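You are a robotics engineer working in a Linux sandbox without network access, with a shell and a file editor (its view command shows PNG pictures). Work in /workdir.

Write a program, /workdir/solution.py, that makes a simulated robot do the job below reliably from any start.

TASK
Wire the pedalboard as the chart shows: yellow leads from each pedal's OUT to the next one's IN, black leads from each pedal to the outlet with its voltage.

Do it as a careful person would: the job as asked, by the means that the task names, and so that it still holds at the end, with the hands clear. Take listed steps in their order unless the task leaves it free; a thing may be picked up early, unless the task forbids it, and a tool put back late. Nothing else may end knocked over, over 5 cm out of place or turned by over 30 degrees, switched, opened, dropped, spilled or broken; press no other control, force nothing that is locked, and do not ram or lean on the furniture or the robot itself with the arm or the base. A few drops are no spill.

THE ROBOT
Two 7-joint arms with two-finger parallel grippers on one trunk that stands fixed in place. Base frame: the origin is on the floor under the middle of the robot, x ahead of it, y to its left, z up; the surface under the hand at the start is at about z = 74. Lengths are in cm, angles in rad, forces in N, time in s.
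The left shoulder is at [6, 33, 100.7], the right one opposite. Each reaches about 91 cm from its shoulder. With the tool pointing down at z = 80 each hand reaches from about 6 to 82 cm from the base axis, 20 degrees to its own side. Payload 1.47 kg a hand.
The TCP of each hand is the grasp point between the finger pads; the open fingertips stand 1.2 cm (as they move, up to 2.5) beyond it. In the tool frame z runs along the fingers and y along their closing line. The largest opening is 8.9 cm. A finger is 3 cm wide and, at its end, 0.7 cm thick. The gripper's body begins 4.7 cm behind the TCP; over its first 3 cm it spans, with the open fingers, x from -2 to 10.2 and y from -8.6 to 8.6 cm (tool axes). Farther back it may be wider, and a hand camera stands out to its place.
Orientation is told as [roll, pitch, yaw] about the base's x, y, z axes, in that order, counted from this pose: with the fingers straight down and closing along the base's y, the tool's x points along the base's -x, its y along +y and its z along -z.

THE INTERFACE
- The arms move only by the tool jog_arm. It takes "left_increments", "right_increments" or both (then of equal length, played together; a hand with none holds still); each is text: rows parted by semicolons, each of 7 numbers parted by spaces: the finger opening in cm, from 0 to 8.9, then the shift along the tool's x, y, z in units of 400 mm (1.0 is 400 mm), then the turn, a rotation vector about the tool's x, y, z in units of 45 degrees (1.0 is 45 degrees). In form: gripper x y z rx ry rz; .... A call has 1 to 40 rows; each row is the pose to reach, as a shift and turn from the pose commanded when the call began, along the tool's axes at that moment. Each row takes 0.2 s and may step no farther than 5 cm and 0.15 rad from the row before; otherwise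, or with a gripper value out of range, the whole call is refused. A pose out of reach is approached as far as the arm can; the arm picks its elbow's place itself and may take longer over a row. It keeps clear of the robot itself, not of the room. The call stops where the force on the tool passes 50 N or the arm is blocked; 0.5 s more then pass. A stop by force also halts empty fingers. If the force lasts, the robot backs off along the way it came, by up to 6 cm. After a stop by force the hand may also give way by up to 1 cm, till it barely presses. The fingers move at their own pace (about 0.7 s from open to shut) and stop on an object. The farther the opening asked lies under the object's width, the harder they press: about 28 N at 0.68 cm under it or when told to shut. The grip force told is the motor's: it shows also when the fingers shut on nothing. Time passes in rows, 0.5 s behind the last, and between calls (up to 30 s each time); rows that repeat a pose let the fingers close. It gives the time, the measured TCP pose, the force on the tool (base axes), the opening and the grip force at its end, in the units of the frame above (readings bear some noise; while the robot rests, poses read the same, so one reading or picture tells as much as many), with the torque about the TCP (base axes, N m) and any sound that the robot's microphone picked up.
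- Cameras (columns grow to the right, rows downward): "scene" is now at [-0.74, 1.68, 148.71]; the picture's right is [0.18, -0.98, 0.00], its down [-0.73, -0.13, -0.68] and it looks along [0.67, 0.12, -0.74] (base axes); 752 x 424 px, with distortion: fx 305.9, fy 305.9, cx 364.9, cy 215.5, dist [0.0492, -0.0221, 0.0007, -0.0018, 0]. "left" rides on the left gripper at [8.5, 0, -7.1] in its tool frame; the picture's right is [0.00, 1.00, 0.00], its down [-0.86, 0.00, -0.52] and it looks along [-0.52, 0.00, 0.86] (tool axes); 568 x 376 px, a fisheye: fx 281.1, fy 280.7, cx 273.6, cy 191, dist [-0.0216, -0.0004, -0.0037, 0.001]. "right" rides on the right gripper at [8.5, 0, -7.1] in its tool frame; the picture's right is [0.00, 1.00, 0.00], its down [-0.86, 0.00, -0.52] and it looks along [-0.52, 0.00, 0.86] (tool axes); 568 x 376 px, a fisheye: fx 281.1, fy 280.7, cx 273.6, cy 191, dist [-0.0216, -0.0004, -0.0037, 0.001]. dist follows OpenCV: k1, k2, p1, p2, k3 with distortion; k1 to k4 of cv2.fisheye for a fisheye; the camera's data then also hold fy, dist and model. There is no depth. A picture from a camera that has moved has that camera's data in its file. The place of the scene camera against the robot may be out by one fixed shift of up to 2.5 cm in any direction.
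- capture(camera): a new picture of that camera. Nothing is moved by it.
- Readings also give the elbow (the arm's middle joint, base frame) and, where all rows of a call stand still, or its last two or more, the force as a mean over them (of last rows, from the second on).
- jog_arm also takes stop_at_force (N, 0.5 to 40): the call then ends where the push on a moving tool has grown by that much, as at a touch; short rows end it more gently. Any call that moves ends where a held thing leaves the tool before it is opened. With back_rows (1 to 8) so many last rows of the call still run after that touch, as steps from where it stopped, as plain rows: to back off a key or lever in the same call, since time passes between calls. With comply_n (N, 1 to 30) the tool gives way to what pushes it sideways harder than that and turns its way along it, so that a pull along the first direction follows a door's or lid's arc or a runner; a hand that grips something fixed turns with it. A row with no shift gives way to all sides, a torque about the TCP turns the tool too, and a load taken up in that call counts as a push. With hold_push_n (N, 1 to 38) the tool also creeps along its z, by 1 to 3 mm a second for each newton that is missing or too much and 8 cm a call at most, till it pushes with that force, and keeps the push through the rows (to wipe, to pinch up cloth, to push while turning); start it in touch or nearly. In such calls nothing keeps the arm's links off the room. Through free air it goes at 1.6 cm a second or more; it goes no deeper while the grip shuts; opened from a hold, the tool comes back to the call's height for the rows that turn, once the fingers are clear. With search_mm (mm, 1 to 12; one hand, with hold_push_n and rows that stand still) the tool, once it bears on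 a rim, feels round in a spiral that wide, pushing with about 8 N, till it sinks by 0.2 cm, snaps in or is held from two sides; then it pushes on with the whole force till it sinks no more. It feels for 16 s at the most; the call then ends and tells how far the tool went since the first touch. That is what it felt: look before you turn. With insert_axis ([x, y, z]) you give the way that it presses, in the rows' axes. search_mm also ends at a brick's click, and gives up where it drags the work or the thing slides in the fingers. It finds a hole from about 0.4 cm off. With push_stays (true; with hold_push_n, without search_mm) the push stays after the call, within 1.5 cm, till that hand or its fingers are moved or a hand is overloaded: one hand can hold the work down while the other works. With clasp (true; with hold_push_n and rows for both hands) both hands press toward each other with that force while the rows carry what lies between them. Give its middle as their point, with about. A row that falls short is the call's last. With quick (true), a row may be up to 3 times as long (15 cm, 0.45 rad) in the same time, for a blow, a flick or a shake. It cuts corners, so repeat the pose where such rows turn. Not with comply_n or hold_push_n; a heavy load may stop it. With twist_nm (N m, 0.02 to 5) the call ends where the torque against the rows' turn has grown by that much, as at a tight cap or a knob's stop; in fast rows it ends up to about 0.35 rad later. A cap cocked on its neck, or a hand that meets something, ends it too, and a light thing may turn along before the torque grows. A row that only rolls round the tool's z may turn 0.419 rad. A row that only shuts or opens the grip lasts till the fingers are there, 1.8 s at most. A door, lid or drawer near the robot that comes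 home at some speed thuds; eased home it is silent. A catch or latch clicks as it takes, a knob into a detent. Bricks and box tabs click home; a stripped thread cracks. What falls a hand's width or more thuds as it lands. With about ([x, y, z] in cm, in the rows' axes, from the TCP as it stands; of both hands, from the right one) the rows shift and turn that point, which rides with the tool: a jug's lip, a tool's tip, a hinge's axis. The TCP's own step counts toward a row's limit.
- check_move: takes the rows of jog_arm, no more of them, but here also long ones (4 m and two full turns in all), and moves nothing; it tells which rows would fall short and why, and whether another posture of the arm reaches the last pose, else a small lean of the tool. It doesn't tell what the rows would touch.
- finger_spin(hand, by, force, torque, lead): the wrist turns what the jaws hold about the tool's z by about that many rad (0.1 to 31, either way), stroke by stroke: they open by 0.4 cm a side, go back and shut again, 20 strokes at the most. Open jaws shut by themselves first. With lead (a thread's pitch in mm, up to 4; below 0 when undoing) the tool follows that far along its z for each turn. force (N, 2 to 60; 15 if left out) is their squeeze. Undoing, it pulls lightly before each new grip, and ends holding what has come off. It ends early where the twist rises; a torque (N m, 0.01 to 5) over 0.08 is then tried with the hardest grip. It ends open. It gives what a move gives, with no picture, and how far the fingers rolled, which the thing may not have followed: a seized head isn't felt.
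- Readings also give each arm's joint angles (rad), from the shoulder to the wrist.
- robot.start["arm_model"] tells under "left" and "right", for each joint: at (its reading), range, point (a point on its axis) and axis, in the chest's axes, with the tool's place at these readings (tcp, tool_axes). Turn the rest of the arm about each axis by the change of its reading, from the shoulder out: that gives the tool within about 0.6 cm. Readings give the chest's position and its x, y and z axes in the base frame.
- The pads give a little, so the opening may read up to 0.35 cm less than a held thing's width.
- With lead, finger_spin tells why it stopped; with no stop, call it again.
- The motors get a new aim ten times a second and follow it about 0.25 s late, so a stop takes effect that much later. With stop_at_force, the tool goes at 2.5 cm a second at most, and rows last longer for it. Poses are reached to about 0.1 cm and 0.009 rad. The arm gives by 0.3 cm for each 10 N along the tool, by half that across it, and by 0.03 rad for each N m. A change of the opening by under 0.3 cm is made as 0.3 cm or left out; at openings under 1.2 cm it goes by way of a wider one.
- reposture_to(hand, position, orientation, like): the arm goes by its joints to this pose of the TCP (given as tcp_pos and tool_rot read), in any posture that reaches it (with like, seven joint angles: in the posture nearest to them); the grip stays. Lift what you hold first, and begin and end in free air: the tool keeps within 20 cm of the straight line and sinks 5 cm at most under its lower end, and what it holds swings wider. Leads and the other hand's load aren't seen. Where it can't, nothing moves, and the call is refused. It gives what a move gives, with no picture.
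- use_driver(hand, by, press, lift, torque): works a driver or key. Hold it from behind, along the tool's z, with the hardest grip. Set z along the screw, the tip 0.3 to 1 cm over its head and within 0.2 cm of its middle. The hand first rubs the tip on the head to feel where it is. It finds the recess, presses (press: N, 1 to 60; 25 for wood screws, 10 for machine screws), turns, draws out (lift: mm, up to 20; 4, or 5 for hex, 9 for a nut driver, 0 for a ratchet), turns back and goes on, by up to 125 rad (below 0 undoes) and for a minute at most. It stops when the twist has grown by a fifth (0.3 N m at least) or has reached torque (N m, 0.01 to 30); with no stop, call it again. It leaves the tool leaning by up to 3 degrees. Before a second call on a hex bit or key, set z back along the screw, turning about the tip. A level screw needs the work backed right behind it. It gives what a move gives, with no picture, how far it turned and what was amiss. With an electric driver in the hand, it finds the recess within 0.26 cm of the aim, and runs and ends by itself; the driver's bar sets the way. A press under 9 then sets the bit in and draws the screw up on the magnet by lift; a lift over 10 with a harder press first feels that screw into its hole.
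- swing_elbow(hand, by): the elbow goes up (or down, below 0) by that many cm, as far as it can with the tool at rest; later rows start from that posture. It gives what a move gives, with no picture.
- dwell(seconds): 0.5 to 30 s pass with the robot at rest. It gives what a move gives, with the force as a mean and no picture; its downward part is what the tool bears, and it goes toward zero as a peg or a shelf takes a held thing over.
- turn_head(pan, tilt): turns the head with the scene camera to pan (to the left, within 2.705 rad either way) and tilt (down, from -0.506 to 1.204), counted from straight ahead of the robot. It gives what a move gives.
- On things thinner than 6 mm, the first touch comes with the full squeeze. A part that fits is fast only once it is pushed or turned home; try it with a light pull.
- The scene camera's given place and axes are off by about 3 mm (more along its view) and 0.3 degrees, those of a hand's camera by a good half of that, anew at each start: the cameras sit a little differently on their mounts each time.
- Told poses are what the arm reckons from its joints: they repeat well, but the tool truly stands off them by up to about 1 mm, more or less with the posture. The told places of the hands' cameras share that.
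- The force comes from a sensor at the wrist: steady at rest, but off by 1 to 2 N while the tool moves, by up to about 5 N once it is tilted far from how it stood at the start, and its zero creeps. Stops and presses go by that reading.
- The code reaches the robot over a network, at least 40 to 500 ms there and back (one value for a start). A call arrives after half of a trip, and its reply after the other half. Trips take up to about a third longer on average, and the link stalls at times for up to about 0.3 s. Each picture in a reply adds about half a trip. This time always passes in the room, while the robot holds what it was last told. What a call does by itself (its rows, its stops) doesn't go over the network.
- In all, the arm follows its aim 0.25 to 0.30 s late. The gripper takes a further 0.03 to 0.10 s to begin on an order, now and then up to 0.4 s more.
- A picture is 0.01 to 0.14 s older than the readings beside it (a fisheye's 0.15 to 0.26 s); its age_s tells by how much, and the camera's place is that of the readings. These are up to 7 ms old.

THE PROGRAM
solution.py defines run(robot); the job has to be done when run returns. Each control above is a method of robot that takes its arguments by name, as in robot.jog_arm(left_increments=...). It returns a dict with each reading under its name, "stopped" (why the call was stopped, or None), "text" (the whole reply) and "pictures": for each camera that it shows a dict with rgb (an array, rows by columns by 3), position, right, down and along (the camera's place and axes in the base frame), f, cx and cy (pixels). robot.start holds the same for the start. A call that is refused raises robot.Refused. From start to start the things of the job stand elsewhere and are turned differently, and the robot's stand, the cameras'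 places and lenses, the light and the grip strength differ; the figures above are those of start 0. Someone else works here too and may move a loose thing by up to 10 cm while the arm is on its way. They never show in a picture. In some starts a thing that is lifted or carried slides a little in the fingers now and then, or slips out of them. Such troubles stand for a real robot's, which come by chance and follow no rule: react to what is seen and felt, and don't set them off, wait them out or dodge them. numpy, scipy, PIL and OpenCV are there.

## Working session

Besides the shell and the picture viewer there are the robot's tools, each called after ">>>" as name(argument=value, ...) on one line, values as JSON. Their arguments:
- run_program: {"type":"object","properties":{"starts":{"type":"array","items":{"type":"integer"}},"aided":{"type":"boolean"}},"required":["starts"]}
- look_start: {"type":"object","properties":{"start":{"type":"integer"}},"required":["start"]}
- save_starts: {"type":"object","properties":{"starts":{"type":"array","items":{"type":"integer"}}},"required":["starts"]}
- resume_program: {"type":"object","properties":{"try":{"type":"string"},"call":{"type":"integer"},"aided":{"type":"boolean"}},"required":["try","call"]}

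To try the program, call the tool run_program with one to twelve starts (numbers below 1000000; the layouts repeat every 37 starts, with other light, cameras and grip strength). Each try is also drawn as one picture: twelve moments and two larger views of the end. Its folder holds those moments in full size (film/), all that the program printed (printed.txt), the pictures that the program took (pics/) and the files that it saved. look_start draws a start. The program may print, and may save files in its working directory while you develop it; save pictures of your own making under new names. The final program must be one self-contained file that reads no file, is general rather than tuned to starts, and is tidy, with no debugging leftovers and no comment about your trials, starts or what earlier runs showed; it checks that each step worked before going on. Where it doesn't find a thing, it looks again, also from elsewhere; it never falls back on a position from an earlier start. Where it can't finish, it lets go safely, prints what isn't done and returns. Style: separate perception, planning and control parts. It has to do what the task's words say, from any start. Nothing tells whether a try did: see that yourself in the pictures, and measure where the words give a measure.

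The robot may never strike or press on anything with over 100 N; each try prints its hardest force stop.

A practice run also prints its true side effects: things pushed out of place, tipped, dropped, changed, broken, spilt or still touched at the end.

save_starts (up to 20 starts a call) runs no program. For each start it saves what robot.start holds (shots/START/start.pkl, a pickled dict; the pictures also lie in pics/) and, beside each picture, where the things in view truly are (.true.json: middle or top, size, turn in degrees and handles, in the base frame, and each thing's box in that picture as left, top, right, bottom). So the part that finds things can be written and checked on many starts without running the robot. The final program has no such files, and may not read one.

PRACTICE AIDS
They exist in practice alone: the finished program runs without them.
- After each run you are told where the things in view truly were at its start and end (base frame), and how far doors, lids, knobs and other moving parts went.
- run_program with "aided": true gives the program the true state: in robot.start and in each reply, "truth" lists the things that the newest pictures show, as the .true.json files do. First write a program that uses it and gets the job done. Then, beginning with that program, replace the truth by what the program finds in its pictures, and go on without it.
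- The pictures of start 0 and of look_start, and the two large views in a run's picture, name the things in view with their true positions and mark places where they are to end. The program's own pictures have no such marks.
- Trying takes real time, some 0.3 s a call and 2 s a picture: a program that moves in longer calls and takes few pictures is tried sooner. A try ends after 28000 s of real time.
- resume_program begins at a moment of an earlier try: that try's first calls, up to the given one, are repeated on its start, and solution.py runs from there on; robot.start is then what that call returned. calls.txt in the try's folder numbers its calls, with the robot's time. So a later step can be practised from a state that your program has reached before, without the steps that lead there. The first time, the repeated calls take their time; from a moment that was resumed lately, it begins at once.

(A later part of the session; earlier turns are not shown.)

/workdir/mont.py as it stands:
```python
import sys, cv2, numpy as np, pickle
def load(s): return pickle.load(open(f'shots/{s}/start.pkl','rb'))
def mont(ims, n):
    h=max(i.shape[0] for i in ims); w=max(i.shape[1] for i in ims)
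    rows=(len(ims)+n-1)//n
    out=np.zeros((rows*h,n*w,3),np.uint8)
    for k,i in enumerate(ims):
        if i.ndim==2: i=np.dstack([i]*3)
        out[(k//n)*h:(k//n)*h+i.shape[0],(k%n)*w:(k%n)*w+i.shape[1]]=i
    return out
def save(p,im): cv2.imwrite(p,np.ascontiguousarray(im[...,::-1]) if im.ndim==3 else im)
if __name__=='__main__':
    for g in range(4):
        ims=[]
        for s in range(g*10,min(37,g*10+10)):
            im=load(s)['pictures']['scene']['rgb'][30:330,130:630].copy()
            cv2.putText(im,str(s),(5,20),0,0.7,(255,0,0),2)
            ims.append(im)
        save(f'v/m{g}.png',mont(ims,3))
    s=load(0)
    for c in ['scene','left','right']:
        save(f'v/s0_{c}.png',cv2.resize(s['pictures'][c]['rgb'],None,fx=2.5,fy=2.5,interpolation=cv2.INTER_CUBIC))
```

```bash
cd /workdir && sed -n 260,700p src/50_job.py; cat build.py; cat dev/hooks.py
```

```text
    def carry(self, arm, held, socket, tether, hoist):
        """Take the held plug to just before and above its socket, ready to stop if the cord snags."""
        board, start = self.board, arm.pose
        u, goal = board.local(start.at)[0], SOCKETS[socket]
        before = held.pose_for(board.point(-held.kind.pin - 2.6, goal, CARRY_RISE), board.heading)
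        log('CARRY hoist', hoist)  #DEV
        if hoist:
            return self.hoist(arm, held.kind) and self.lay_out(arm, held.kind, socket, before)
        path = [start.risen(before.at[2] - TABLE_Z)]
        if u > -7:
            path.append(path[0].moved(-(u + 8) * ahead(board.heading)))
        if tether is None:
            path.append(held.pose_for(board.point(-11, goal, CARRY_RISE), board.heading))
        return arm.move(*path, before, step=0.5, stop_at_force=5.0 if tether is not None else 8.0)

    def hoist(self, arm, kind):
        """Draw the held lead free of the board and of other cords until it hangs; False if it stays caught."""
        haul, high = plan_hoist(self.board, kind, arm.shoulder, arm.pose)
        arm.move(*haul, step=0.5, stop_at_force=8.0)
        return arm.move(high, step=0.5, stop_at_force=8.0)

    def lay_out(self, arm, kind, socket, before):
        """Bring the hanging lead down to this pose, leaving its other plug on bare table."""
        landing = plan_landing(self.table, kind, socket, arm.shoulder, self.landings)
        log('LANDING', np.array(self.board.local(landing)))  #DEV
        self.landings.append(landing)
        self.mate_sides[socket] = np.sign(self.board.local(landing)[1] - SOCKETS[socket])
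        over, *arc = laying_arc(kind, arm.shoulder, landing, before)
        arm.move(over, over, over, over, step=0.5, stop_at_force=8.0)
        return arm.move(*arc, step=0.5, stop_at_force=8.0)

    def insert(self, arm, held, socket):
        """Seat the held plug while the other hand holds the board down; False if it is still in the fingers."""
        self.sounds.discard('snap')
        entered = self.steady(self.other(arm), socket) and self.enter(arm, held, socket)
        if entered:
            self.taken.add(socket)
            self.seat(arm, held, socket)
            arm.let_go(held.kind)
        self.park(self.other(arm))
        return entered

    def steady(self, helper, socket):
        self.parked.discard(helper.hand)
        for pose in plan_steadying(self.board, socket, helper.shoulder)[:2]:
            log('STEADY', np.array(self.board.local(pose.at)), pose.heading, pose.tilt)  #DEV
            helper.withdraw()
            helper.travel(within_reach(helper.shoulder, pose.risen(TRAVEL_RISE)))
            if helper.touch_down(pose):
                return True
        return False

    def push(self, arm, home, kind, force):
        """Push the plug toward home with the board held down, unless it has snapped in already."""
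        helper = self.other(arm)
        if 'snap' not in self.sounds:
            helper.press_down(-ahead(home.heading))
            arm.push_home(home, kind.pin, force)
            helper.relax()
        log('INSERT', self.sounds, 'off', arm.pose.at - home.at, 'tilt', arm.pose.tilt - home.tilt, 'yaw', arm.pose.heading - home.heading)  #DEV

    def enter(self, arm, held, socket):
        """Push the pin into the socket, feeling round for its mouth if need be; else come away and give False."""
        board, pin = self.board, held.kind.pin
        inward, home = ahead(board.heading), held.pose_for(board.socket(socket), board.heading)
        near = home.moved(-(pin + 0.6) * inward)
        arm.move(near.risen(arm.pose.at[2] - TABLE_Z), step=2.0)
        for search in (0, 4, 8):
            arm.move(near, step=0.5, stop_at_force=8.0)
            if not arm.is_at(near):
                break
            arm.settle(near)
            arm.move(home.moved(-0.4 * pin * inward), step=0.2, stop_at_force=7.0)
            if search:
                arm.jog([arm.pose] * 3, hold_push_n=9, search_mm=search, insert_axis=held.way.tolist(),
                        about=(held.shoulder + pin * held.way).tolist())
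            self.push(arm, home, held.kind, 32.0)
            if 'snap' in self.sounds or (home.at - arm.pose.at) @ inward < pin - 0.35:
                return True
            arm.move(arm.pose.moved(-0.8 * inward), step=0.5)
        arm.move(arm.pose.moved(-1.0 * inward), arm.pose.moved(-1.0 * inward + 4.0 * UP), step=1.5)
        return False

    def seat(self, arm, held, socket):
        """Until the entered plug has snapped in, look again, grip it anew and push harder."""
        kind, helper = held.kind, self.other(arm)
        held = hold_for(kind, held.tilt, GRIP_BACK - 0.2, arm.camera_bias)
        for force in (36.0, 42.0, 46.0):
            if 'snap' in self.sounds:
                break
            arm.grip(2 * kind.radius + 0.7)
            if not self.track_board(arm, arm.look()):
                self.track_board(helper, helper.look())
            home = held.pose_for(self.board.socket(socket), self.board.heading)
            arm.move(home.moved(-0.6 * ahead(home.heading)), step=1.0)
            arm.rest = arm.read('force')
            arm.grip(0.0)
            if arm.gap < kind.radius:
                self.taken.discard(socket)
                return
            self.push(arm, home, kind, force)
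        if 'snap' in self.sounds:
            self.snapped.add(socket)

    def set_down(self, arm, held, socket, tether):
        """Lay the held plug on bare table, where a hand that reaches its socket can take it anew."""
        board = self.board
        shoulders = [arm.shoulder, self.nearest_arm(board.socket(socket)).shoulder]
        spot = plan_set_down(self.table, arm.pose.at, shoulders, tether is not None and (tether, held.kind.cord - 7))
        log('SETDOWN', np.array(board.local(spot)))  #DEV
        pose = held.pose_for(spot + 1.3 * ahead(board.heading) + held.kind.radius * UP, board.heading)
        height = CARRY_RISE + FINGER_REACH
        arm.move(arm.pose.risen(height), pose.risen(height), step=0.5, stop_at_force=8.0)
        arm.lower(arm.pose.risen(pose.at[2] - TABLE_Z + 0.1), 5.0)
        arm.let_go(held.kind)

    def tug(self, table, kind, plug, path, leashes, lays):
        """Bring a plug that can't be taken where it lies onto bare table; False if there is no way."""
        def cost(tug):
            return tug.cost + sum(1.5 * (np.linalg.norm(tug.pinch.at - old.pinch.at) < 2.5)
                                  + 1.5 * (np.linalg.norm(tug.goal.at - old.goal.at) < 4.0) for old in self.tugs)

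        tug = min((tug for arm in self.arms.values()
                   for tug in plan_tugs(table, kind, plug, path, leashes, lays, arm, self.taken)),
                  key=cost, default=None)
        log('TUG', tug and (tug.hand, np.array(table.board.local(tug.pinch.at)), np.array(table.board.local(tug.goal.at)), tug.pinch.heading, tug.goal.heading, tug.cost, tug.pinch.tilt, 'PLUG' * bool(tug.plug)))  #DEV
        if not tug:
            return False
        self.tugs.append(tug)
        arm = self.arms[tug.hand]
        self.go(arm, tug.pinch)
        pinch = self.line_up(arm, kind, tug)
        if pinch and arm.lower(pinch.moved(-0.15 * UP), 3.0) < 1.5:
            arm.grip(0.0)
            arm.move(arm.pose.risen(4.5), tug.goal.risen(4.5), tug.goal.moved(0.4 * UP), step=0.5, stop_at_force=5.0)
            arm.grip(3.5)
        arm.withdraw()
        return True

    def line_up(self, arm, kind, tug):
        """Move in above the plug or the cord, which may arch over the table; gives the pinch on it, or None."""
        pinch = tug.pinch
        for _ in range(3):
            arm.move(pinch.risen(HOVER_RISE), opening=tug.opening)
            table = TableMap(arm.look(), self.board)
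            if tug.plug:
                seen = table.find_again(tug.plug)
                log('  SHIFT', seen and seen.middle - tug.plug.middle)  #DEV
                return seen and pinch.moved(seen.middle - tug.plug.middle)
            shift = table.cord_beside(kind, pinch.risen(kind.cord_radius).at, pinch.heading)
            log('  SHIFT', shift)  #DEV
            if shift is None:
                return None
            pinch = pinch.moved(shift)
            if np.linalg.norm(shift) < 0.8:
                return None if hits_board(pinch, tug.opening, self.board, self.taken) else pinch
        return None

    # ---- seated plugs

    def reach_for(self, socket, kind):
        """Bring open fingers round the plug in this socket, and the other hand onto the board; gives arm and hold."""
        arm = self.nearest_arm(self.board.socket(socket))
        held = hold_for(kind, 0.1, GRIP_BACK, arm.camera_bias)
        above = held.pose_for(self.board.point(-4.0, SOCKETS[socket], CARRY_RISE + 2.0), self.board.heading)
        self.go(arm, above)
        arm.move(above, opening=2 * kind.radius + 0.9)
        if self.track_board(arm, arm.look()) and self.steady(self.other(arm), socket):
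            pose = held.pose_for(self.board.point(-0.2, SOCKETS[socket], SOCKET_RISE), self.board.heading)
            arm.move(pose.risen(arm.pose.at[2] - TABLE_Z))
            if arm.lower(pose) < 0.3:
                return arm, held
        return arm, None

    def secure(self, link):
        """After a plug was heard to come loose: see which are left, and push those of this lead home again."""
        self.sounds.clear()
        self.inspect()
        for socket in sorted(self.taken & set(link.sockets)):
            self.sounds.discard('snap')
            arm, held = self.reach_for(socket, link.kind)
            if held:
                self.seat(arm, held, socket)
            arm.let_go(link.kind)

    def begin_anew(self, link, anchor):
        """Draw the seated plug out, lift its lead free of whatever holds it, and seat it again."""
        arm, held = self.reach_for(anchor, link.kind)
        helper, inward = self.other(arm), ahead(self.board.heading)
        log('ANEW', anchor, bool(held))  #DEV
        if held:
            arm.grip(0.0)
            helper.press_down(inward)
            arm.move(arm.pose.moved(-(link.kind.pin + 2.0) * inward), step=0.4)
            helper.relax()
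            held = self.check_hold(arm, held, arm.look())
        self.park(helper)
        if held:
            self.sounds.clear()
            self.taken.discard(anchor)
            self.snapped.discard(anchor)
            self.deliver(arm, held, anchor, None, True)
        else:
            arm.let_go(link.kind)

    # ---- the whole board

    def inspect(self):
        """Look down on the row of plugs, and strike off those that two views show to be missing."""
        for place in (17.0, 0.0, -17.0):
            missing = [(socket, link.kind) for link in CHART for socket in link.sockets
                       if socket in self.taken and abs(SOCKETS[socket] - place) < 8.5]
            for u, rise in ((-6.5, 16.0), (-4.0, 20.0)):
                if missing:
                    arm, view = self.look_from(Pose(self.board.point(u, place, rise), self.board.heading, 0.55))
                    if not self.track_board(arm, view):
                        self.find_board()
                    missing = [(socket, kind) for socket, kind in missing if not shows_seated(view, self.board, socket, kind)]
                    log('NOT SEATED', missing) if missing else 0  #DEV
            self.taken -= {socket for socket, _ in missing}

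    def left_over(self):
        return [link for link in CHART if not self.taken >= set(link.sockets)]

    def run(self):
        if self.board or self.find_board():
            for _ in range(self.ROUNDS):
                for link in self.left_over():
                    self.wire(link)
                self.inspect()
                if not self.left_over():
                    break
        else:
            print('The pedalboard was not found.')
        log('END'); [self.survey(-17, v) for v in (12, -12) if self.board]  #DEV
        for arm in self.arms.values():
            self.park(arm)
        for link in self.left_over():
            print(f'Not done: the {link.kind.name} lead from {link.sockets[0]} to {link.sockets[1]}.')
        for socket in sorted(self.taken - self.snapped):
            print(f'The plug in {socket} was not heard to snap home.')


def run(robot):
    Job(robot).run()
import sys,glob,re
dev='final' not in sys.argv
extra=[a for a in sys.argv[1:] if a.endswith('.py')]
parts=[]
for f in sorted(glob.glob('/workdir/src/*.py')):
    parts.append(open(f).read().strip('\n'))
    if dev and f.endswith('00_head.py'): parts.append(open('/workdir/dev/hooks.py').read())
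parts+=[open(f).read() for f in extra]
s='\n\n\n'.join(parts)+'\n'
if not dev:
    s=''.join(l for l in s.splitlines(True) if '#DEV' not in l).replace('except self.robot.Refused as why:','except self.robot.Refused:')
compile(s,'solution.py','exec')
open('/workdir/solution.py','w').write(s)
import pickle, time, os
np.set_printoptions(precision=2, suppress=True, linewidth=220)
_N = [0]; _T0 = time.time(); _CALLS=[0]; _CAP=4500
def log(*a):
    a = [f'{x:.2f}' if isinstance(x, (float, np.floating)) else x for x in a]
    print(*a, file=open('log.txt', 'a'))
def keep(arm, picture):
    _CALLS[0]+=1
    p = dict(picture); p['cam'] = arm.hand
    p['state'] = {k: v for k, v in arm.reading.items() if k not in ('pictures', 'arm_model')}
    pickle.dump(p, open(f'shot{_N[0]:03d}.pkl', 'wb')); log(f'  [shot {_N[0]} call {_CALLS[0]}]'); _N[0] += 1
def told(arm, what, n, goal, options):
    _CALLS[0]+=1
    if time.time()-_T0>_CAP: raise SystemError('dev cap')
    r = arm.reading; p = arm.pose
    extra = [l[:110] for l in r['text'].splitlines() if 'heard' in l or 'went since' in l]
    log(f'  {_CALLS[0]} {arm.hand[0]} {what}{n} t{r["t"]:.0f} r{time.time()-_T0:.0f}', p.at, 'err', p.at - goal.at, f'h{p.heading:.2f}/{goal.heading:.2f} tilt{p.tilt:.3f}',
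        'F', arm.read('force').round(1), 'gap', arm.gap, 'q', arm.read('joint angles').round(1), ','.join(options), (r['stopped'] or '')[:90], *extra)
def log_state(J):
    st = dict(call=_CALLS[0], board=(J.board.x, J.board.y, J.board.heading), taken=sorted(J.taken), snapped=sorted(J.snapped), sides={k: float(v) for k, v in J.mate_sides.items()}, parked=sorted(J.parked),
              by={CHART.index(l): [(p.kind.name, p.shoulder.round(2).tolist(), round(float(p.heading), 3)) for p in b] for l, b in J.bystanders.items()},
              misses=[(p.kind.name, p.shoulder.round(2).tolist(), round(float(p.heading), 3)) for p in J.misses],
              arms={h: (float(a.turn), float(a.opening), [round(float(x), 3) for x in a.sightings], [round(float(x), 3) for x in a.setbacks]) for h, a in J.arms.items()})
    st['board'] = tuple(map(float, st['board']))
    print(repr(st), file=open('states.txt', 'a'))
def restore(robot, st):
    J = Job(robot); _CALLS[0] = st['call']
    J.board = Board(*st['board']); J.taken = set(st['taken']); J.snapped = set(st['snapped']); J.parked = set(st['parked'])
    J.mate_sides = dict(st.get('sides', {}))
    mk = lambda k, s, h: Plug(PATCH if k == 'patch' else POWER, np.array(s), h, 1.0)
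    for i, b in st.get('by', {}).items(): J.bystanders[CHART[i]] = [mk(*p) for p in b]
    J.misses = [mk(*p) for p in st.get('misses', [])]
    for h, (turn, opening, sightings, setbacks) in st['arms'].items():
        a = J.arms[h]; a.turn, a.opening, a.sightings, a.setbacks = turn, opening, sightings, setbacks
    return J
```

```bash
cd /workdir && grep -n "BOARD\|shot\|LINK" runs/026_start48/log.txt | sed -n 1,140p | cut -c1-160; cat dev/util.py; cat dev/t_s.py
```

```text
3:  [shot 0 call 3]
6:  [shot 1 call 6]
7:BOARD [72.51 13.59 -3.  ] 0.20
8:BOARD [72.63 13.4  -3.1 ] 0.32
9:LINK ('FUZZ OUT', 'PHASER IN') attempt 0 empty ['FUZZ OUT', 'PHASER IN']
12:  [shot 2 call 9]
16:  [shot 3 call 12]
21:  [shot 4 call 16]
26:  [shot 5 call 19]
28:BOARD [72.35 13.54 -2.84] 0.16
61:LINK ('FUZZ OUT', 'PHASER IN') attempt 1 empty ['FUZZ OUT']
63:  [shot 6 call 44]
68:  [shot 7 call 47]
73:  [shot 8 call 51]
77:  [shot 9 call 53]
79:BOARD [72.36 13.48 -2.83] 0.21
113:LINK ('FUZZ OUT', 'PHASER IN') attempt 2 empty []
114:LINK ('PHASER OUT', 'DELAY IN') attempt 0 empty ['PHASER OUT', 'DELAY IN']
116:  [shot 10 call 78]
120:  [shot 11 call 81]
125:  [shot 12 call 85]
129:  [shot 13 call 87]
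131:BOARD [72.33 13.71 -2.95] 0.20
160:LINK ('PHASER OUT', 'DELAY IN') attempt 1 empty ['PHASER OUT']
162:  [shot 14 call 110]
167:  [shot 15 call 113]
172:  [shot 16 call 117]
176:  [shot 17 call 119]
178:BOARD [72.53 13.54 -4.22] 0.09
212:LINK ('PHASER OUT', 'DELAY IN') attempt 2 empty []
213:LINK ('DELAY OUT', 'REVERB IN') attempt 0 empty ['DELAY OUT', 'REVERB IN']
216:  [shot 18 call 145]
220:  [shot 19 call 148]
225:  [shot 20 call 152]
230:  [shot 21 call 155]
232:BOARD [72.46 13.34 -3.37] 0.20
266:LINK ('DELAY OUT', 'REVERB IN') attempt 1 empty ['REVERB IN']
268:  [shot 22 call 180]
273:  [shot 23 call 183]
278:  [shot 24 call 187]
282:  [shot 25 call 189]
284:BOARD [72.48 13.41 -3.41] 0.23
313:LINK ('DELAY OUT', 'REVERB IN') attempt 2 empty []
314:LINK ('FUZZ 9V', 'POWER 9V') attempt 0 empty ['FUZZ 9V', 'POWER 9V']
317:  [shot 26 call 213]
321:  [shot 27 call 216]
326:  [shot 28 call 220]
339:  [shot 29 call 230]
341:BOARD [72.35 13.49 -2.89] 0.14
367:LINK ('FUZZ 9V', 'POWER 9V') attempt 1 empty ['POWER 9V']
369:  [shot 30 call 251]
372:  [shot 31 call 253]
378:  [shot 32 call 256]
387:LINK ('FUZZ 9V', 'POWER 9V') attempt 2 empty ['POWER 9V']
389:  [shot 33 call 265]
395:  [shot 34 call 268]
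404:LINK ('FUZZ 9V', 'POWER 9V') attempt 3 empty ['POWER 9V']
406:  [shot 35 call 277]
411:  [shot 36 call 280]
415:LINK ('FUZZ 9V', 'POWER 9V') attempt 4 empty ['POWER 9V']
417:  [shot 37 call 284]
422:  [shot 38 call 287]
427:  [shot 39 call 291]
432:LINK ('FUZZ 9V', 'POWER 9V') attempt 5 empty ['POWER 9V']
435:  [shot 40 call 297]
436:BOARD [74.14 13.9  -0.89] 0.13
452:LINK ('FUZZ 9V', 'POWER 9V') attempt 6 empty ['POWER 9V']
454:  [shot 41 call 312]
460:  [shot 42 call 315]
469:LINK ('FUZZ 9V', 'POWER 9V') attempt 7 empty ['POWER 9V']
471:  [shot 43 call 324]
476:  [shot 44 call 327]
481:  [shot 45 call 331]
486:  [shot 46 call 334]
488:BOARD [74.27 13.86  0.47] 0.15
508:  [shot 47 call 352]
511:  [shot 48 call 355]
512:BOARD [69.99 13.97  0.36] 0.25
513:BOARD [70.06 13.75  0.42] 0.21
514:LINK ('FUZZ 9V', 'POWER 9V') attempt 8 empty ['POWER 9V']
517:  [shot 49 call 358]
522:  [shot 50 call 361]
527:  [shot 51 call 365]
531:  [shot 52 call 367]
533:BOARD [69.91 13.84  0.53] 0.15
561:LINK ('FUZZ 9V', 'POWER 9V') attempt 9 empty []
562:LINK ('REVERB 24V', 'POWER 24V') attempt 0 empty ['REVERB 24V', 'POWER 24V']
565:  [shot 53 call 390]
569:  [shot 54 call 393]
574:  [shot 55 call 397]
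587:  [shot 56 call 407]
589:BOARD [70.   13.78 -0.1 ] 0.20
615:LINK ('REVERB 24V', 'POWER 24V') attempt 1 empty ['POWER 24V']
618:  [shot 57 call 429]
623:  [shot 58 call 432]
628:  [shot 59 call 436]
633:  [shot 60 call 439]
635:BOARD [69.84 13.99  0.46] 0.15
659:LINK ('REVERB 24V', 'POWER 24V') attempt 2 empty []
660:LINK ('PHASER 18V', 'POWER 18V') attempt 0 empty ['PHASER 18V', 'POWER 18V']
662:  [shot 61 call 459]
666:  [shot 62 call 462]
671:  [shot 63 call 466]
684:  [shot 64 call 476]
686:BOARD [69.89 13.84  0.5 ] 0.16
714:LINK ('PHASER 18V', 'POWER 18V') attempt 1 empty ['POWER 18V']
716:  [shot 65 call 498]
721:  [shot 66 call 501]
726:  [shot 67 call 505]
732:  [shot 68 call 509]
734:BOARD [69.85 13.89  0.43] 0.25
760:LINK ('PHASER 18V', 'POWER 18V') attempt 2 empty []
761:LINK ('DELAY 12V', 'POWER 12V') attempt 0 empty ['DELAY 12V', 'POWER 12V']
764:  [shot 69 call 531]
768:  [shot 70 call 534]
773:  [shot 71 call 538]
779:  [shot 72 call 542]
781:BOARD [69.99 13.75  0.07] 0.23
805:LINK ('DELAY 12V', 'POWER 12V') attempt 1 empty ['POWER 12V']
807:  [shot 73 call 562]
813:  [shot 74 call 566]
818:  [shot 75 call 570]
824:  [shot 76 call 574]
826:BOARD [69.84 13.95  0.44] 0.21
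850:LINK ('DELAY 12V', 'POWER 12V') attempt 2 empty []
853:  [shot 77 call 595]
854:BOARD [69.91 13.86  0.64] 0.16
858:  [shot 78 call 599]
859:BOARD [69.89 13.97  0.34] 0.26
864:  [shot 79 call 604]
865:BOARD [69.95 13.76  0.16] 0.26
870:  [shot 80 call 608]
872:  [shot 81 call 610]
import sys,pickle,glob,json,time,types
sys.path.insert(0,'/workdir')
from mont import mont,save
for f in sorted(glob.glob('/workdir/src/*.py')): exec(compile(open(f).read(),f,'exec'))
np.set_printoptions(precision=2,suppress=True,linewidth=200)
def mkview(p):
    st=p['state']; h=p['cam']
    return View(p,np.array(st[h+'_tcp_pos']),tool_axes(st[h+'_tool_rot']),st[h+'_finger_gap'])
def shots(d): return pickle.load(open(f'/workdir/runs/{d}/shots.pkl','rb'))
def truth(s):
    th={}
    for c in ['scene','left','right']:
        for t in json.load(open(f'/workdir/shots/{s%37}/pics/000_{c}.true.json'))['things']: th[(t['name'],tuple(t['centre']))]=t
    return list(th.values())
def show(m,layers=False):
    im=m.rgb.copy(); im[~m.seen]*=0.4
    if layers: im=np.dstack([np.maximum(m.yellow,m.metal),np.maximum(np.maximum(m.yellow,m.metal),0.15*m.top),np.maximum(m.black,m.metal)])*255
    return np.ascontiguousarray(im.astype(np.uint8))
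def pt(m,p): return tuple(int(round(v)) for v in m.cells(np.asarray(p))[::-1])
def drawplug(im,m,p,col=(255,0,0)):
    s=ahead(p.heading+np.pi/2)*(p.kind.radius+0.3)
    cv2.polylines(im,[np.array([pt(m,q) for q in (p.along(-2.6)+s,p.shoulder+s,p.along(p.kind.pin+0.5),p.shoulder-s,p.along(-2.6)-s)])],True,col,1)
def up(im): return np.ascontiguousarray(im[::-1,::-1])
def shot(d,i): return mkview(pickle.load(open(f'/workdir/runs/{d}/shot{i:03d}.pkl','rb')))
def nshots(d): return len(glob.glob(f'/workdir/runs/{d}/shot[0-9]*.pkl'))
def allshots(d): return [shot(d,i) for i in range(nshots(d))]
def tilt_of(v): return np.arcsin(v.axes[2,0])
from dev.util import *
d=sys.argv[1]; idx=[int(i) for i in sys.argv[2:]] or range(nshots(d))
save('v/a.png',mont([shot(d,i).rgb.astype(np.uint8) for i in idx],2))
```

```bash
cd /workdir && sed -n 339,452p runs/026_start48/log.txt | cut -c1-215
```

```text
  [shot 29 call 230]
HOLD 1.22 [ 2.21 -0.07  2.35] [-0.03  0.03]
BOARD [72.35 13.49 -2.89] 0.14
STEADY [ 3.43 -0.4 ] 0.58 0.70
  231 r travel0 t459 r1172 [75.67 13.07 92.95] err [-0.1   0.08 -0.05] h0.58/0.58 tilt0.698 F [-1.9 -0.8  0.7] gap 8.89 q [ 0.6  1.   0.   1.  -0.   0.5  0. ]  
  232 r jog3 t461 r1177 [75.89 12.96 86.74] err [ 0.12 -0.03  0.05] h0.58/0.58 tilt0.703 F [-1.1 -0.8  0.8] gap 0.00 q [ 0.6  1.1  0.   1.  -0.   0.4  0. ]  
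  233 r jog1 t462 r1180 [75.77 12.96 85.09] err [ 0.   -0.03  0.1 ] h0.58/0.58 tilt0.703 F [-1.4 -0.8  0.9] gap 0.00 q [ 0.6  1.1  0.   1.  -0.   0.3  0. ]  
  234 r jog5 t463 r1186 [75.81 13.01 83.84] err [0.04 0.02 0.85] h0.58/0.58 tilt0.699 F [-1.5 -0.4  1.4] gap 0.00 q [ 0.6  1.1  0.   1.  -0.   0.3  0. ] stop_at_force stopped in row 5 (right hand): the force on the 
  235 l jog1 t464 r1191 [68.96 35.95 84.57] err [-0.03  0.01 -0.03] h-0.03/-0.03 tilt0.098 F [ 0.1 -0.2 -0.4] gap 1.22 q [-0.7  0.8  0.8  1.6 -0.7  1.   0.3]  
  236 l jog8 t467 r1202 [68.98 35.94 80.89] err [-0.01  0.    0.05] h-0.03/-0.03 tilt0.105 F [-0.1  0.1 -0.3] gap 1.22 q [-0.6  0.8  0.8  1.6 -0.7  0.9  0.3] stop_at_force 
  237 l jog7 t469 r1213 [69.86 35.92 80.8 ] err [-0.33  0.02 -0.04] h-0.03/-0.03 tilt0.096 F [ 1.4  0.3 -1.1] gap 1.22 q [-0.6  0.8  0.8  1.5 -0.7  0.9  0.3] stop_at_force stopped in row 7 (left hand): the force on 
  238 r nudge3 t470 r1218 [75.54 12.82 83.81] err [0.89 0.14 2.99] h0.58/0.00 tilt0.754 F [ 7.4  1.5 21.2] gap 0.00 q [ 0.6  1.1  0.   1.1 -0.   0.2  0. ]  
  PUSH 0.73 [ 1.5  0.2 -0.8] -0.00 -0.00 1.22 other [-1.2 -0.7  0.8]
  239 l nudge2 t472 r1222 [69.91 35.92 80.81] err [-0.35  0.    0.05] h-0.03/0.00 tilt0.096 F [-8.8  0.2  2.2] gap 1.22 q [-0.6  0.9  0.8  1.5 -0.7  0.9  0.3]  
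  PUSH 0.68 [-8.7  0.1  2.5] -0.00 -0.00 1.22 other [ 8.2  1.9 20.7]
  240 l nudge2 t473 r1228 [70.06 35.95 80.81] err [-0.6   0.05 -0.07] h-0.03/0.00 tilt0.094 F [-14.4   1.    2.5] gap 1.22 q [-0.6  0.9  0.8  1.5 -0.7  0.9  0.3]  
  PUSH 0.53 [-14.3   0.9   2.8] -0.01 -0.00 1.22 other [ 8.9  2.2 20.4]
  241 l nudge2 t474 r1233 [70.39 35.92 80.84] err [-0.67  0.01 -0.16] h-0.03/0.00 tilt0.093 F [-12.3   0.3  -0.4] gap 1.22 q [-0.6  0.9  0.8  1.5 -0.7  1.   0.3]   heard: snap
  PUSH 0.20 [-12.2   0.2  -0.1] -0.01 -0.00 1.22 other [ 8.2  1.6 20.8]
  242 l jog3 t476 r1239 [70.39 35.92 80.83] err [ 0.    0.   -0.01] h-0.03/-0.03 tilt0.096 F [ 1.3 -0.2 -4. ] gap 1.22 q [-0.6  0.9  0.8  1.5 -0.7  0.9  0.3]  
  243 r jog3 t477 r1243 [75.45 12.75 83.8 ] err [-0.09 -0.07 -0.01] h0.58/0.58 tilt0.754 F [-0.8 -0.6  1.2] gap 0.00 q [ 0.6  1.1  0.   1.1 -0.   0.2  0. ]  
INSERT {'snap'} off [-0.2   0.03 -0.01] tilt -0.00 yaw -0.00
  244 l jog1 t478 r1247 [70.41 35.93 80.94] err [0.02 0.01 0.11] h-0.03/-0.03 tilt0.096 F [-0.2  0.1 -0.5] gap 1.86 q [-0.6  0.9  0.8  1.5 -0.7  0.9  0.3]  
  245 l jog2 t479 r1250 [70.27 35.91 86.44] err [-0.14 -0.02 -0.06] h-0.03/-0.03 tilt0.094 F [-0.2 -0.1 -0.8] gap 1.86 q [-0.6  0.8  0.8  1.5 -0.6  1.   0.3]  
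  246 l jog4 t481 r1255 [70.39 35.95 93.08] err [-0.02  0.02  0.08] h-0.03/-0.03 tilt0.101 F [-0.3 -0.3 -0.4] gap 8.85 q [-0.6  0.7  0.9  1.4 -0.6  1.2  0.2]  
  247 r jog1 t483 r1259 [75.42 12.71 86.33] err [-0.03 -0.04 -0.17] h0.58/0.58 tilt0.752 F [-1.3 -0.8  0.8] gap 0.00 q [ 0.6  1.   0.   1.1 -0.   0.2  0. ]  
  248 r jog4 t485 r1261 [75.5  12.76 93.13] err [0.05 0.01 0.13] h0.58/0.58 tilt0.757 F [-1.2 -0.6  1. ] gap 8.89 q [ 0.6  0.9  0.   1.1 -0.   0.4  0. ]  
  249 r travel0 t488 r1264 [ 35.96 -52.03 103.61] err [-0.04 -0.01 -0.09] h-0.50/-0.50 tilt0.207 F [-0.6 -0.5  0.9] gap 8.89 q [-0.6 -0.6  0.   2.4  0.   1.1 -0.1]  
LINK ('FUZZ 9V', 'POWER 9V') attempt 1 empty ['POWER 9V']
  250 l travel0 t490 r1267 [52.64 25.44 99.54] err [-0.05 -0.02  0.04] h-0.03/-0.03 tilt0.333 F [-0.5  0.2  0. ] gap 8.85 q [ 0.2 -0.2 -0.   2.3 -0.1  0.7  0.2]  
  [shot 30 call 251]
  MATES 35.50 expected 1 [([-2.9, 37.9], 2.5, 0.94, 219.0, -7.4), ([-0.5, 41.2], 2.5, 0.93, 415.8, -18.5)]
  252 l travel0 t493 r1272 [60.56 20.19 99.51] err [ 0.02 -0.04  0.01] h-0.03/-0.03 tilt0.332 F [-0.2  0.  -0.3] gap 8.85 q [ 0.2  0.1  0.   2.  -0.1  0.8  0.3]  
  [shot 31 call 253]
  MATES 35.50 expected 1 [([-2.9, 37.9], 2.5, 0.93, 217.3, -14.1), ([-0.6, 41.2], 2.5, 0.91, 424.5, -10.0), ([-2.3, 1.3], -0.6, 0.56, 4.4, 11.1)]
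  grasp None
TUG ('left', array([-7.37,  3.43]), array([-18.14,   9.96]), np.float64(2.626132298604123), np.float64(1.8910005117534823), np.float64(2.1077509045513225), 0.0, '')
  254 l travel0 t499 r1281 [65.1  17.11 92.99] err [ 0.02 -0.02 -0.01] h2.62/2.63 tilt0.000 F [-0.1  0.3 -0.4] gap 8.85 q [ 0.5  0.5 -0.3  1.4  0.2  1.2  2.8]  
  255 l jog3 t500 r1282 [65.1  17.11 83.5 ] err [ 0.02 -0.02  0.  ] h2.62/2.63 tilt0.002 F [-0.1 -0.4  0. ] gap 2.24 q [ 0.5  0.6 -0.3  1.6  0.2  1.   2.8]  
  [shot 32 call 256]
  SHIFT [-0.07 -0.13  0.  ]
  257 l jog3 t502 r1287 [64.99 17.07 78.39] err [-0.02  0.07  0.04] h2.62/2.63 tilt0.002 F [ 0.1  0.  -0.3] gap 2.24 q [ 0.5  0.7 -0.3  1.6  0.2  0.9  2.7]  
  258 l jog5 t504 r1294 [65.02 16.9  76.53] err [ 0.01 -0.1   0.18] h2.63/2.63 tilt-0.005 F [-0.1  0.4  0.1] gap 2.24 q [ 0.5  0.7 -0.3  1.6  0.3  0.8  2.7] stop_at_force stopped in row 5 (left hand): the force on t
  259 l jog1 t505 r1298 [65.  16.9 76.5] err [-0.02  0.   -0.03] h2.63/2.63 tilt-0.002 F [-0.1  0.2 -0.3] gap 0.23 q [ 0.5  0.7 -0.3  1.6  0.3  0.8  2.7]  
  260 l jog34 t508 r1314 [63.38 18.35 78.8 ] err [ 8.88 -5.62  1.9 ] h2.49/1.89 tilt-0.012 F [ 2.3 -0.2  0.9] gap 0.23 q [ 0.5  0.6 -0.3  1.7  0.2  0.8  2.6] stop_at_force stopped in row 11 (left hand): the force on
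  261 l jog1 t510 r1323 [63.36 18.15 78.81] err [-0.02 -0.2   0.01] h2.49/2.49 tilt-0.017 F [ 2.4 -1.5  0.2] gap 3.50 q [ 0.5  0.6 -0.3  1.7  0.2  0.8  2.6]  
  262 l jog2 t511 r1330 [63.33 18.35 86.49] err [-0.03  0.2  -0.01] h2.50/2.49 tilt-0.015 F [ 0.3  0.3 -1.4] gap 3.57 q [ 0.5  0.5 -0.3  1.7  0.2  1.   2.6]  
  263 l jog4 t513 r1333 [63.34 18.11 92.93] err [-0.02 -0.04 -0.07] h2.49/2.49 tilt-0.012 F [-0.3  0.1 -0.5] gap 8.89 q [ 0.5  0.5 -0.3  1.6  0.2  1.1  2.6]  
LINK ('FUZZ 9V', 'POWER 9V') attempt 2 empty ['POWER 9V']
  264 l travel0 t516 r1337 [52.64 25.47 99.5 ] err [-0.05  0.01  0.  ] h-0.02/-0.03 tilt0.332 F [-0.2  0.3 -0.3] gap 8.89 q [ 0.2 -0.2 -0.   2.3 -0.1  0.7  0.2]  
  [shot 33 call 265]
  MATES 35.50 expected 1 [([-2.8, 37.9], 2.5, 0.93, 98.4, -6.9), ([-0.5, 41.2], 2.5, 0.92, 210.3, -18.2), ([-2.3, 3.5], -0.1, 0.7, 6.7, 16.0), ([-5.0, 24.2], -0.2, 0.55, 50.1, -30.3), ([-1.3, 6.1], -1.1, 0.54, 17.2,
  grasp None
TUG ('left', array([-12.8 ,   7.81]), array([-19.75,  14.37]), np.float64(2.2749913015966694), np.float64(1.8910005117534823), np.float64(2.759781902068999), 0.0, '')
  266 l travel0 t522 r1346 [59.84 21.69 93.06] err [0.06 0.02 0.06] h2.28/2.27 tilt-0.002 F [-0.1  0.2 -0.5] gap 8.89 q [ 0.4  0.3 -0.2  1.8  0.1  1.1  2.4]  
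  267 l jog3 t524 r1347 [59.68 21.69 83.36] err [-0.1   0.02 -0.14] h2.28/2.27 tilt0.004 F [ 0.   0.  -0.6] gap 2.20 q [ 0.4  0.4 -0.2  1.9  0.1  0.8  2.4]  
  [shot 34 call 268]
  SHIFT [-0. -0.  0.]
  269 l jog3 t526 r1351 [59.81 21.64 78.49] err [ 0.03 -0.03  0.14] h2.28/2.27 tilt0.000 F [ 0.  -0.1 -0.3] gap 2.20 q [ 0.4  0.5 -0.2  1.9  0.1  0.7  2.4]  
  270 l jog5 t528 r1357 [59.78 21.69 76.51] err [0.   0.02 0.16] h2.27/2.27 tilt-0.004 F [0.  0.  0.2] gap 2.20 q [ 0.4  0.6 -0.2  1.9  0.2  0.7  2.4] stop_at_force stopped in row 5 (left hand): the force on the too
  271 l jog1 t529 r1362 [59.78 21.69 76.51] err [0. 0. 0.] h2.27/2.27 tilt-0.005 F [-0.1  0.1 -0.4] gap 0.27 q [ 0.4  0.6 -0.2  1.9  0.2  0.7  2.4]  
  272 l jog28 t536 r1393 [53.05 28.39 76.92] err [ 0.03 -0.04  0.02] h1.89/1.89 tilt0.000 F [ 0.1 -0.1 -0.6] gap 0.27 q [ 0.3  0.4 -0.2  2.2  0.1  0.6  1.9] stop_at_force 
  273 l jog1 t537 r1400 [53.01 28.41 76.91] err [-0.04  0.02 -0.01] h1.89/1.89 tilt0.002 F [-1.5  0.2 -0.4] gap 3.46 q [ 0.3  0.4 -0.2  2.2  0.1  0.6  1.9]  
  274 l jog3 t539 r1406 [52.99 28.4  86.51] err [-0.02 -0.01  0.01] h1.89/1.89 tilt0.000 F [-0.2  0.2 -0.5] gap 3.50 q [ 0.3  0.1 -0.2  2.2  0.   0.8  2. ]  
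  275 l jog4 t540 r1408 [53.04 28.43 92.95] err [ 0.03  0.02 -0.05] h1.89/1.89 tilt0.000 F [-0.1  0.  -0.7] gap 8.89 q [ 0.3  0.1 -0.2  2.1  0.   1.   2. ]  
LINK ('FUZZ 9V', 'POWER 9V') attempt 3 empty ['POWER 9V']
  276 l travel0 t543 r1412 [52.7  25.46 99.52] err [ 0.01 -0.    0.02] h-0.03/-0.03 tilt0.330 F [-0.1  0.3 -0.5] gap 8.89 q [ 0.2 -0.2 -0.   2.3 -0.1  0.7  0.2]  
  [shot 35 call 277]
  MATES 35.50 expected 1 [([-2.8, 37.9], 2.5, 0.95, 92.2, -7.0), ([-0.5, 41.1], 2.5, 0.91, 197.3, -18.6), ([-4.8, 24.2], -0.1, 0.56, 66.4, -9.5), ([-1.4, 6.1], -1.1, 0.59, 28.2, -8.1), ([-10.3, 8.1], -0.0, 0.62, 4.0
  grasp ('left', np.float64(0.05042016806722689), np.True_, np.float64(1.0272548592322766))
  278 l travel0 t548 r1421 [60.91 22.12 93.1 ] err [-0.01 -0.    0.1 ] h-0.04/-0.05 tilt0.098 F [ 0.   0.2 -0.3] gap 8.89 q [ 0.3  0.3 -0.1  1.8  0.   0.9  0.2]  
  279 l jog3 t550 r1423 [60.9  22.11 83.44] err [-0.02 -0.01 -0.06] h-0.05/-0.05 tilt0.103 F [ 0.1  0.3 -0.4] gap 2.81 q [ 0.3  0.4 -0.1  2.   0.   0.7  0.1]  
  [shot 36 call 280]
HOVER [] None
  281 l jog1 t551 r1426 [60.93 22.16 86.5 ] err [0.03 0.05 0.  ] h-0.05/-0.05 tilt0.103 F [-0.1  0.1 -0.3] gap 2.81 q [ 0.3  0.3 -0.1  1.9  0.   0.8  0.1]  
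  282 l jog4 t554 r1429 [61.   22.12 92.94] err [ 0.1   0.01 -0.06] h-0.05/-0.05 tilt0.103 F [-0.1  0.  -0.5] gap 8.85 q [ 0.3  0.3 -0.1  1.8  0.   0.9  0.1]  
LINK ('FUZZ 9V', 'POWER 9V') attempt 4 empty ['POWER 9V']
  283 l travel0 t556 r1431 [52.7  25.52 99.52] err [0.01 0.06 0.02] h-0.03/-0.03 tilt0.332 F [ 0.   0.1 -0.6] gap 8.85 q [ 0.2 -0.2 -0.   2.3 -0.1  0.7  0.2]  
  [shot 37 call 284]
  MATES 35.50 expected 1 [([-2.8, 37.9], 2.5, 0.96, 96.8, -8.2), ([-0.5, 41.1], 2.5, 0.92, 209.1, -17.6), ([-10.0, 7.7], -0.3, 0.63, 3.9, 14.9), ([-1.0, -8.8], -1.3, 0.66, 10.0, 10.6), ([-1.4, 6.1], -1.1, 0.58, 28.0
  grasp ('left', np.float64(0.10084033613445378), np.True_, np.float64(2.6335345166177437))
  285 l travel0 t560 r1440 [61.2  22.19 93.02] err [-0.11  0.07  0.02] h-0.35/-0.35 tilt0.103 F [ 0.   0.  -0.4] gap 8.85 q [ 0.2  0.3 -0.   1.8  0.   0.9 -0.2]  
  286 l jog3 t563 r1443 [61.44 22.03 83.43] err [ 0.13 -0.09 -0.07] h-0.35/-0.35 tilt0.100 F [ 0.   0.1 -0.4] gap 2.77 q [ 0.2  0.4  0.   1.9  0.   0.7 -0.2]  
  [shot 38 call 287]
HOVER (array([-0.27,  0.08,  0.  ]), np.float64(-0.01), np.float32(0.84)) (np.float64(0.2857142857142857), 2.4, 0.1)
  288 l jog3 t565 r1448 [60.94 22.06 78.73] err [-0.04  0.04  0.06] h-0.35/-0.35 tilt0.096 F [0.3 0.1 0.5] gap 2.36 q [ 0.2  0.5  0.   2.   0.   0.6 -0.2]  
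  289 l jog5 t566 r1456 [61.12 22.04 76.88] err [0.14 0.02 0.21] h-0.35/-0.35 tilt0.105 F [0.8 0.  3.2] gap 2.39 q [ 0.2  0.5  0.   2.   0.   0.5 -0.2] stop_at_force 
  290 l jog1 t567 r1461 [61.38 22.09 77.55] err [0.26 0.05 0.67] h-0.35/-0.35 tilt0.119 F [ 0.4  1.3 12.2] gap 0.42 q [ 0.2  0.5  0.   2.   0.   0.5 -0.2]  
  [shot 39 call 291]
HOLD 0.42 [ 1.98 -0.06  3.21] False
  292 l jog1 t570 r1473 [61.28 22.11 77.43] err [-0.1   0.02 -0.12] h-0.35/-0.35 tilt0.112 F [-1.3  1.6 10.7] gap 1.98 q [ 0.2  0.5  0.   2.   0.   0.5 -0.2]  
  293 l jog3 t571 r1478 [61.03 22.04 85.66] err [-0.25 -0.07 -0.84] h-0.35/-0.35 tilt0.101 F [-0.1 -0.2 -0.6] gap 1.94 q [ 0.2  0.4  0.   1.9  0.   0.8 -0.2]  
  294 l jog4 t573 r1480 [61.24 22.07 93.02] err [-0.04 -0.04  0.02] h-0.35/-0.35 tilt0.117 F [-0.1  0.  -0.5] gap 8.89 q [ 0.2  0.3  0.   1.9  0.   0.9 -0.2]  
LINK ('FUZZ 9V', 'POWER 9V') attempt 5 empty ['POWER 9V']
  295 l travel0 t574 r1481 [66.62 36.13 92.93] err [ 0.03  0.12 -0.07] h-0.03/-0.03 tilt0.101 F [ 0.   0.9 -0.6] gap 8.89 q [-0.1  0.4  0.   1.6  0.   1.  -0.1]  
  296 l jog2 t575 r1483 [66.53 35.85 86.59] err [-0.06 -0.16  0.02] h-0.03/-0.03 tilt0.099 F [-0.1  0.1 -0.8] gap 2.05 q [-0.1  0.5  0.   1.7  0.   0.8 -0.1]  
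  [shot 40 call 297]
BOARD [74.14 13.9  -0.89] 0.13
STEADY [ 3.19 -1.92] 0.56 0.80
  298 r travel0 t579 r1488 [77.34 11.96 93.01] err [0.02 0.01 0.01] h0.56/0.56 tilt0.799 F [-1.2 -0.7  1. ] gap 8.89 q [ 0.6  1.   0.   1.1 -0.   0.3  0. ]  
  299 r jog3 t581 r1489 [77.37 11.93 86.56] err [ 0.05 -0.02 -0.04] h0.56/0.56 tilt0.801 F [-1.2 -0.7  0.8] gap 0.00 q [ 0.6  1.1  0.   1.1 -0.   0.2  0. ]  
  300 r jog1 t582 r1491 [77.29 11.96 84.97] err [-0.03  0.01  0.07] h0.56/0.56 tilt0.799 F [-1.1 -1.1  1. ] gap 0.00 q [ 0.6  1.1  0.   1.1 -0.   0.2  0. ]  
  301 r jog5 t584 r1494 [77.39 11.99 83.77] err [0.07 0.04 0.87] h0.57/0.56 tilt0.797 F [-1.6 -0.8  1.4] gap 0.00 q [ 0.5  1.1  0.   1.  -0.   0.2  0. ] stop_at_force stopped in row 5 (right hand): the force on the 
  302 l jog2 t585 r1497 [71.78 36.27 86.61] err [0.04 0.01 0.02] h-0.01/-0.01 tilt0.100 F [ 0.   0.  -0.2] gap 2.05 q [-0.1  0.7  0.   1.4  0.   1.  -0.1]  
  303 l jog2 t586 r1500 [71.88 36.32 83.65] err [0.14 0.06 0.85] h-0.01/-0.01 tilt0.107 F [-2.3  0.3  9.7] gap 2.05 q [-0.1  0.7  0.   1.4  0.   0.9 -0.1]  
  304 l jog6 t588 r1504 [71.84 36.31 83.64] err [0.1  0.05 2.84] h-0.01/-0.01 tilt0.098 F [0.  0.3 0.9] gap 2.05 q [-0.1  0.7  0.   1.4  0.   0.9 -0.1] stop_at_force stopped in row 3 (left hand): the force on the to
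ANEW FUZZ 9V False
  305 r jog1 t589 r1508 [77.19 11.97 86.32] err [-0.2  -0.02 -0.18] h0.57/0.57 tilt0.797 F [-1.8 -0.6  0.9] gap 0.00 q [ 0.5  1.1  0.   1.1 -0.   0.2  0. ]  
  306 r jog4 t592 r1513 [77.48 12.04 93.23] err [0.09 0.05 0.23] h0.57/0.57 tilt0.801 F [-1.1 -1.   0.8] gap 8.89 q [ 0.5  1.   0.   1.  -0.   0.3 -0. ]  
  307 r travel0 t594 r1520 [ 35.99 -52.02 103.74] err [-0.01  0.    0.04] h-0.50/-0.50 tilt0.200 F [-0.6 -1.1  0.3] gap 8.89 q [-0.6 -0.6  0.   2.4  0.   1.1 -0.1]  
  308 l jog1 t595 r1522 [71.74 36.31 83.64] err [-0.1  0.   0. ] h-0.01/-0.01 tilt0.101 F [-0.3  0.1 -0.3] gap 2.05 q [-0.1  0.7  0.   1.4  0.   0.9 -0.1]  
  309 l jog1 t596 r1524 [71.68 36.31 86.31] err [-0.06  0.   -0.19] h-0.01/-0.01 tilt0.098 F [-0.1 -0.1 -1.1] gap 2.05 q [-0.1  0.7  0.   1.4  0.   0.9 -0.1]  
  310 l jog4 t598 r1526 [71.74 36.3  93.21] err [ 0.   -0.01  0.21] h-0.01/-0.01 tilt0.099 F [-0.2  0.  -0.3] gap 8.89 q [-0.1  0.6  0.   1.3  0.   1.1 -0.1]  
LINK ('FUZZ 9V', 'POWER 9V') attempt 6 empty ['POWER 9V']
```

```bash
cd /workdir && python -m dev.t_s 026_start48 29 30 31 33 40 46
```

```text
(no output)
```

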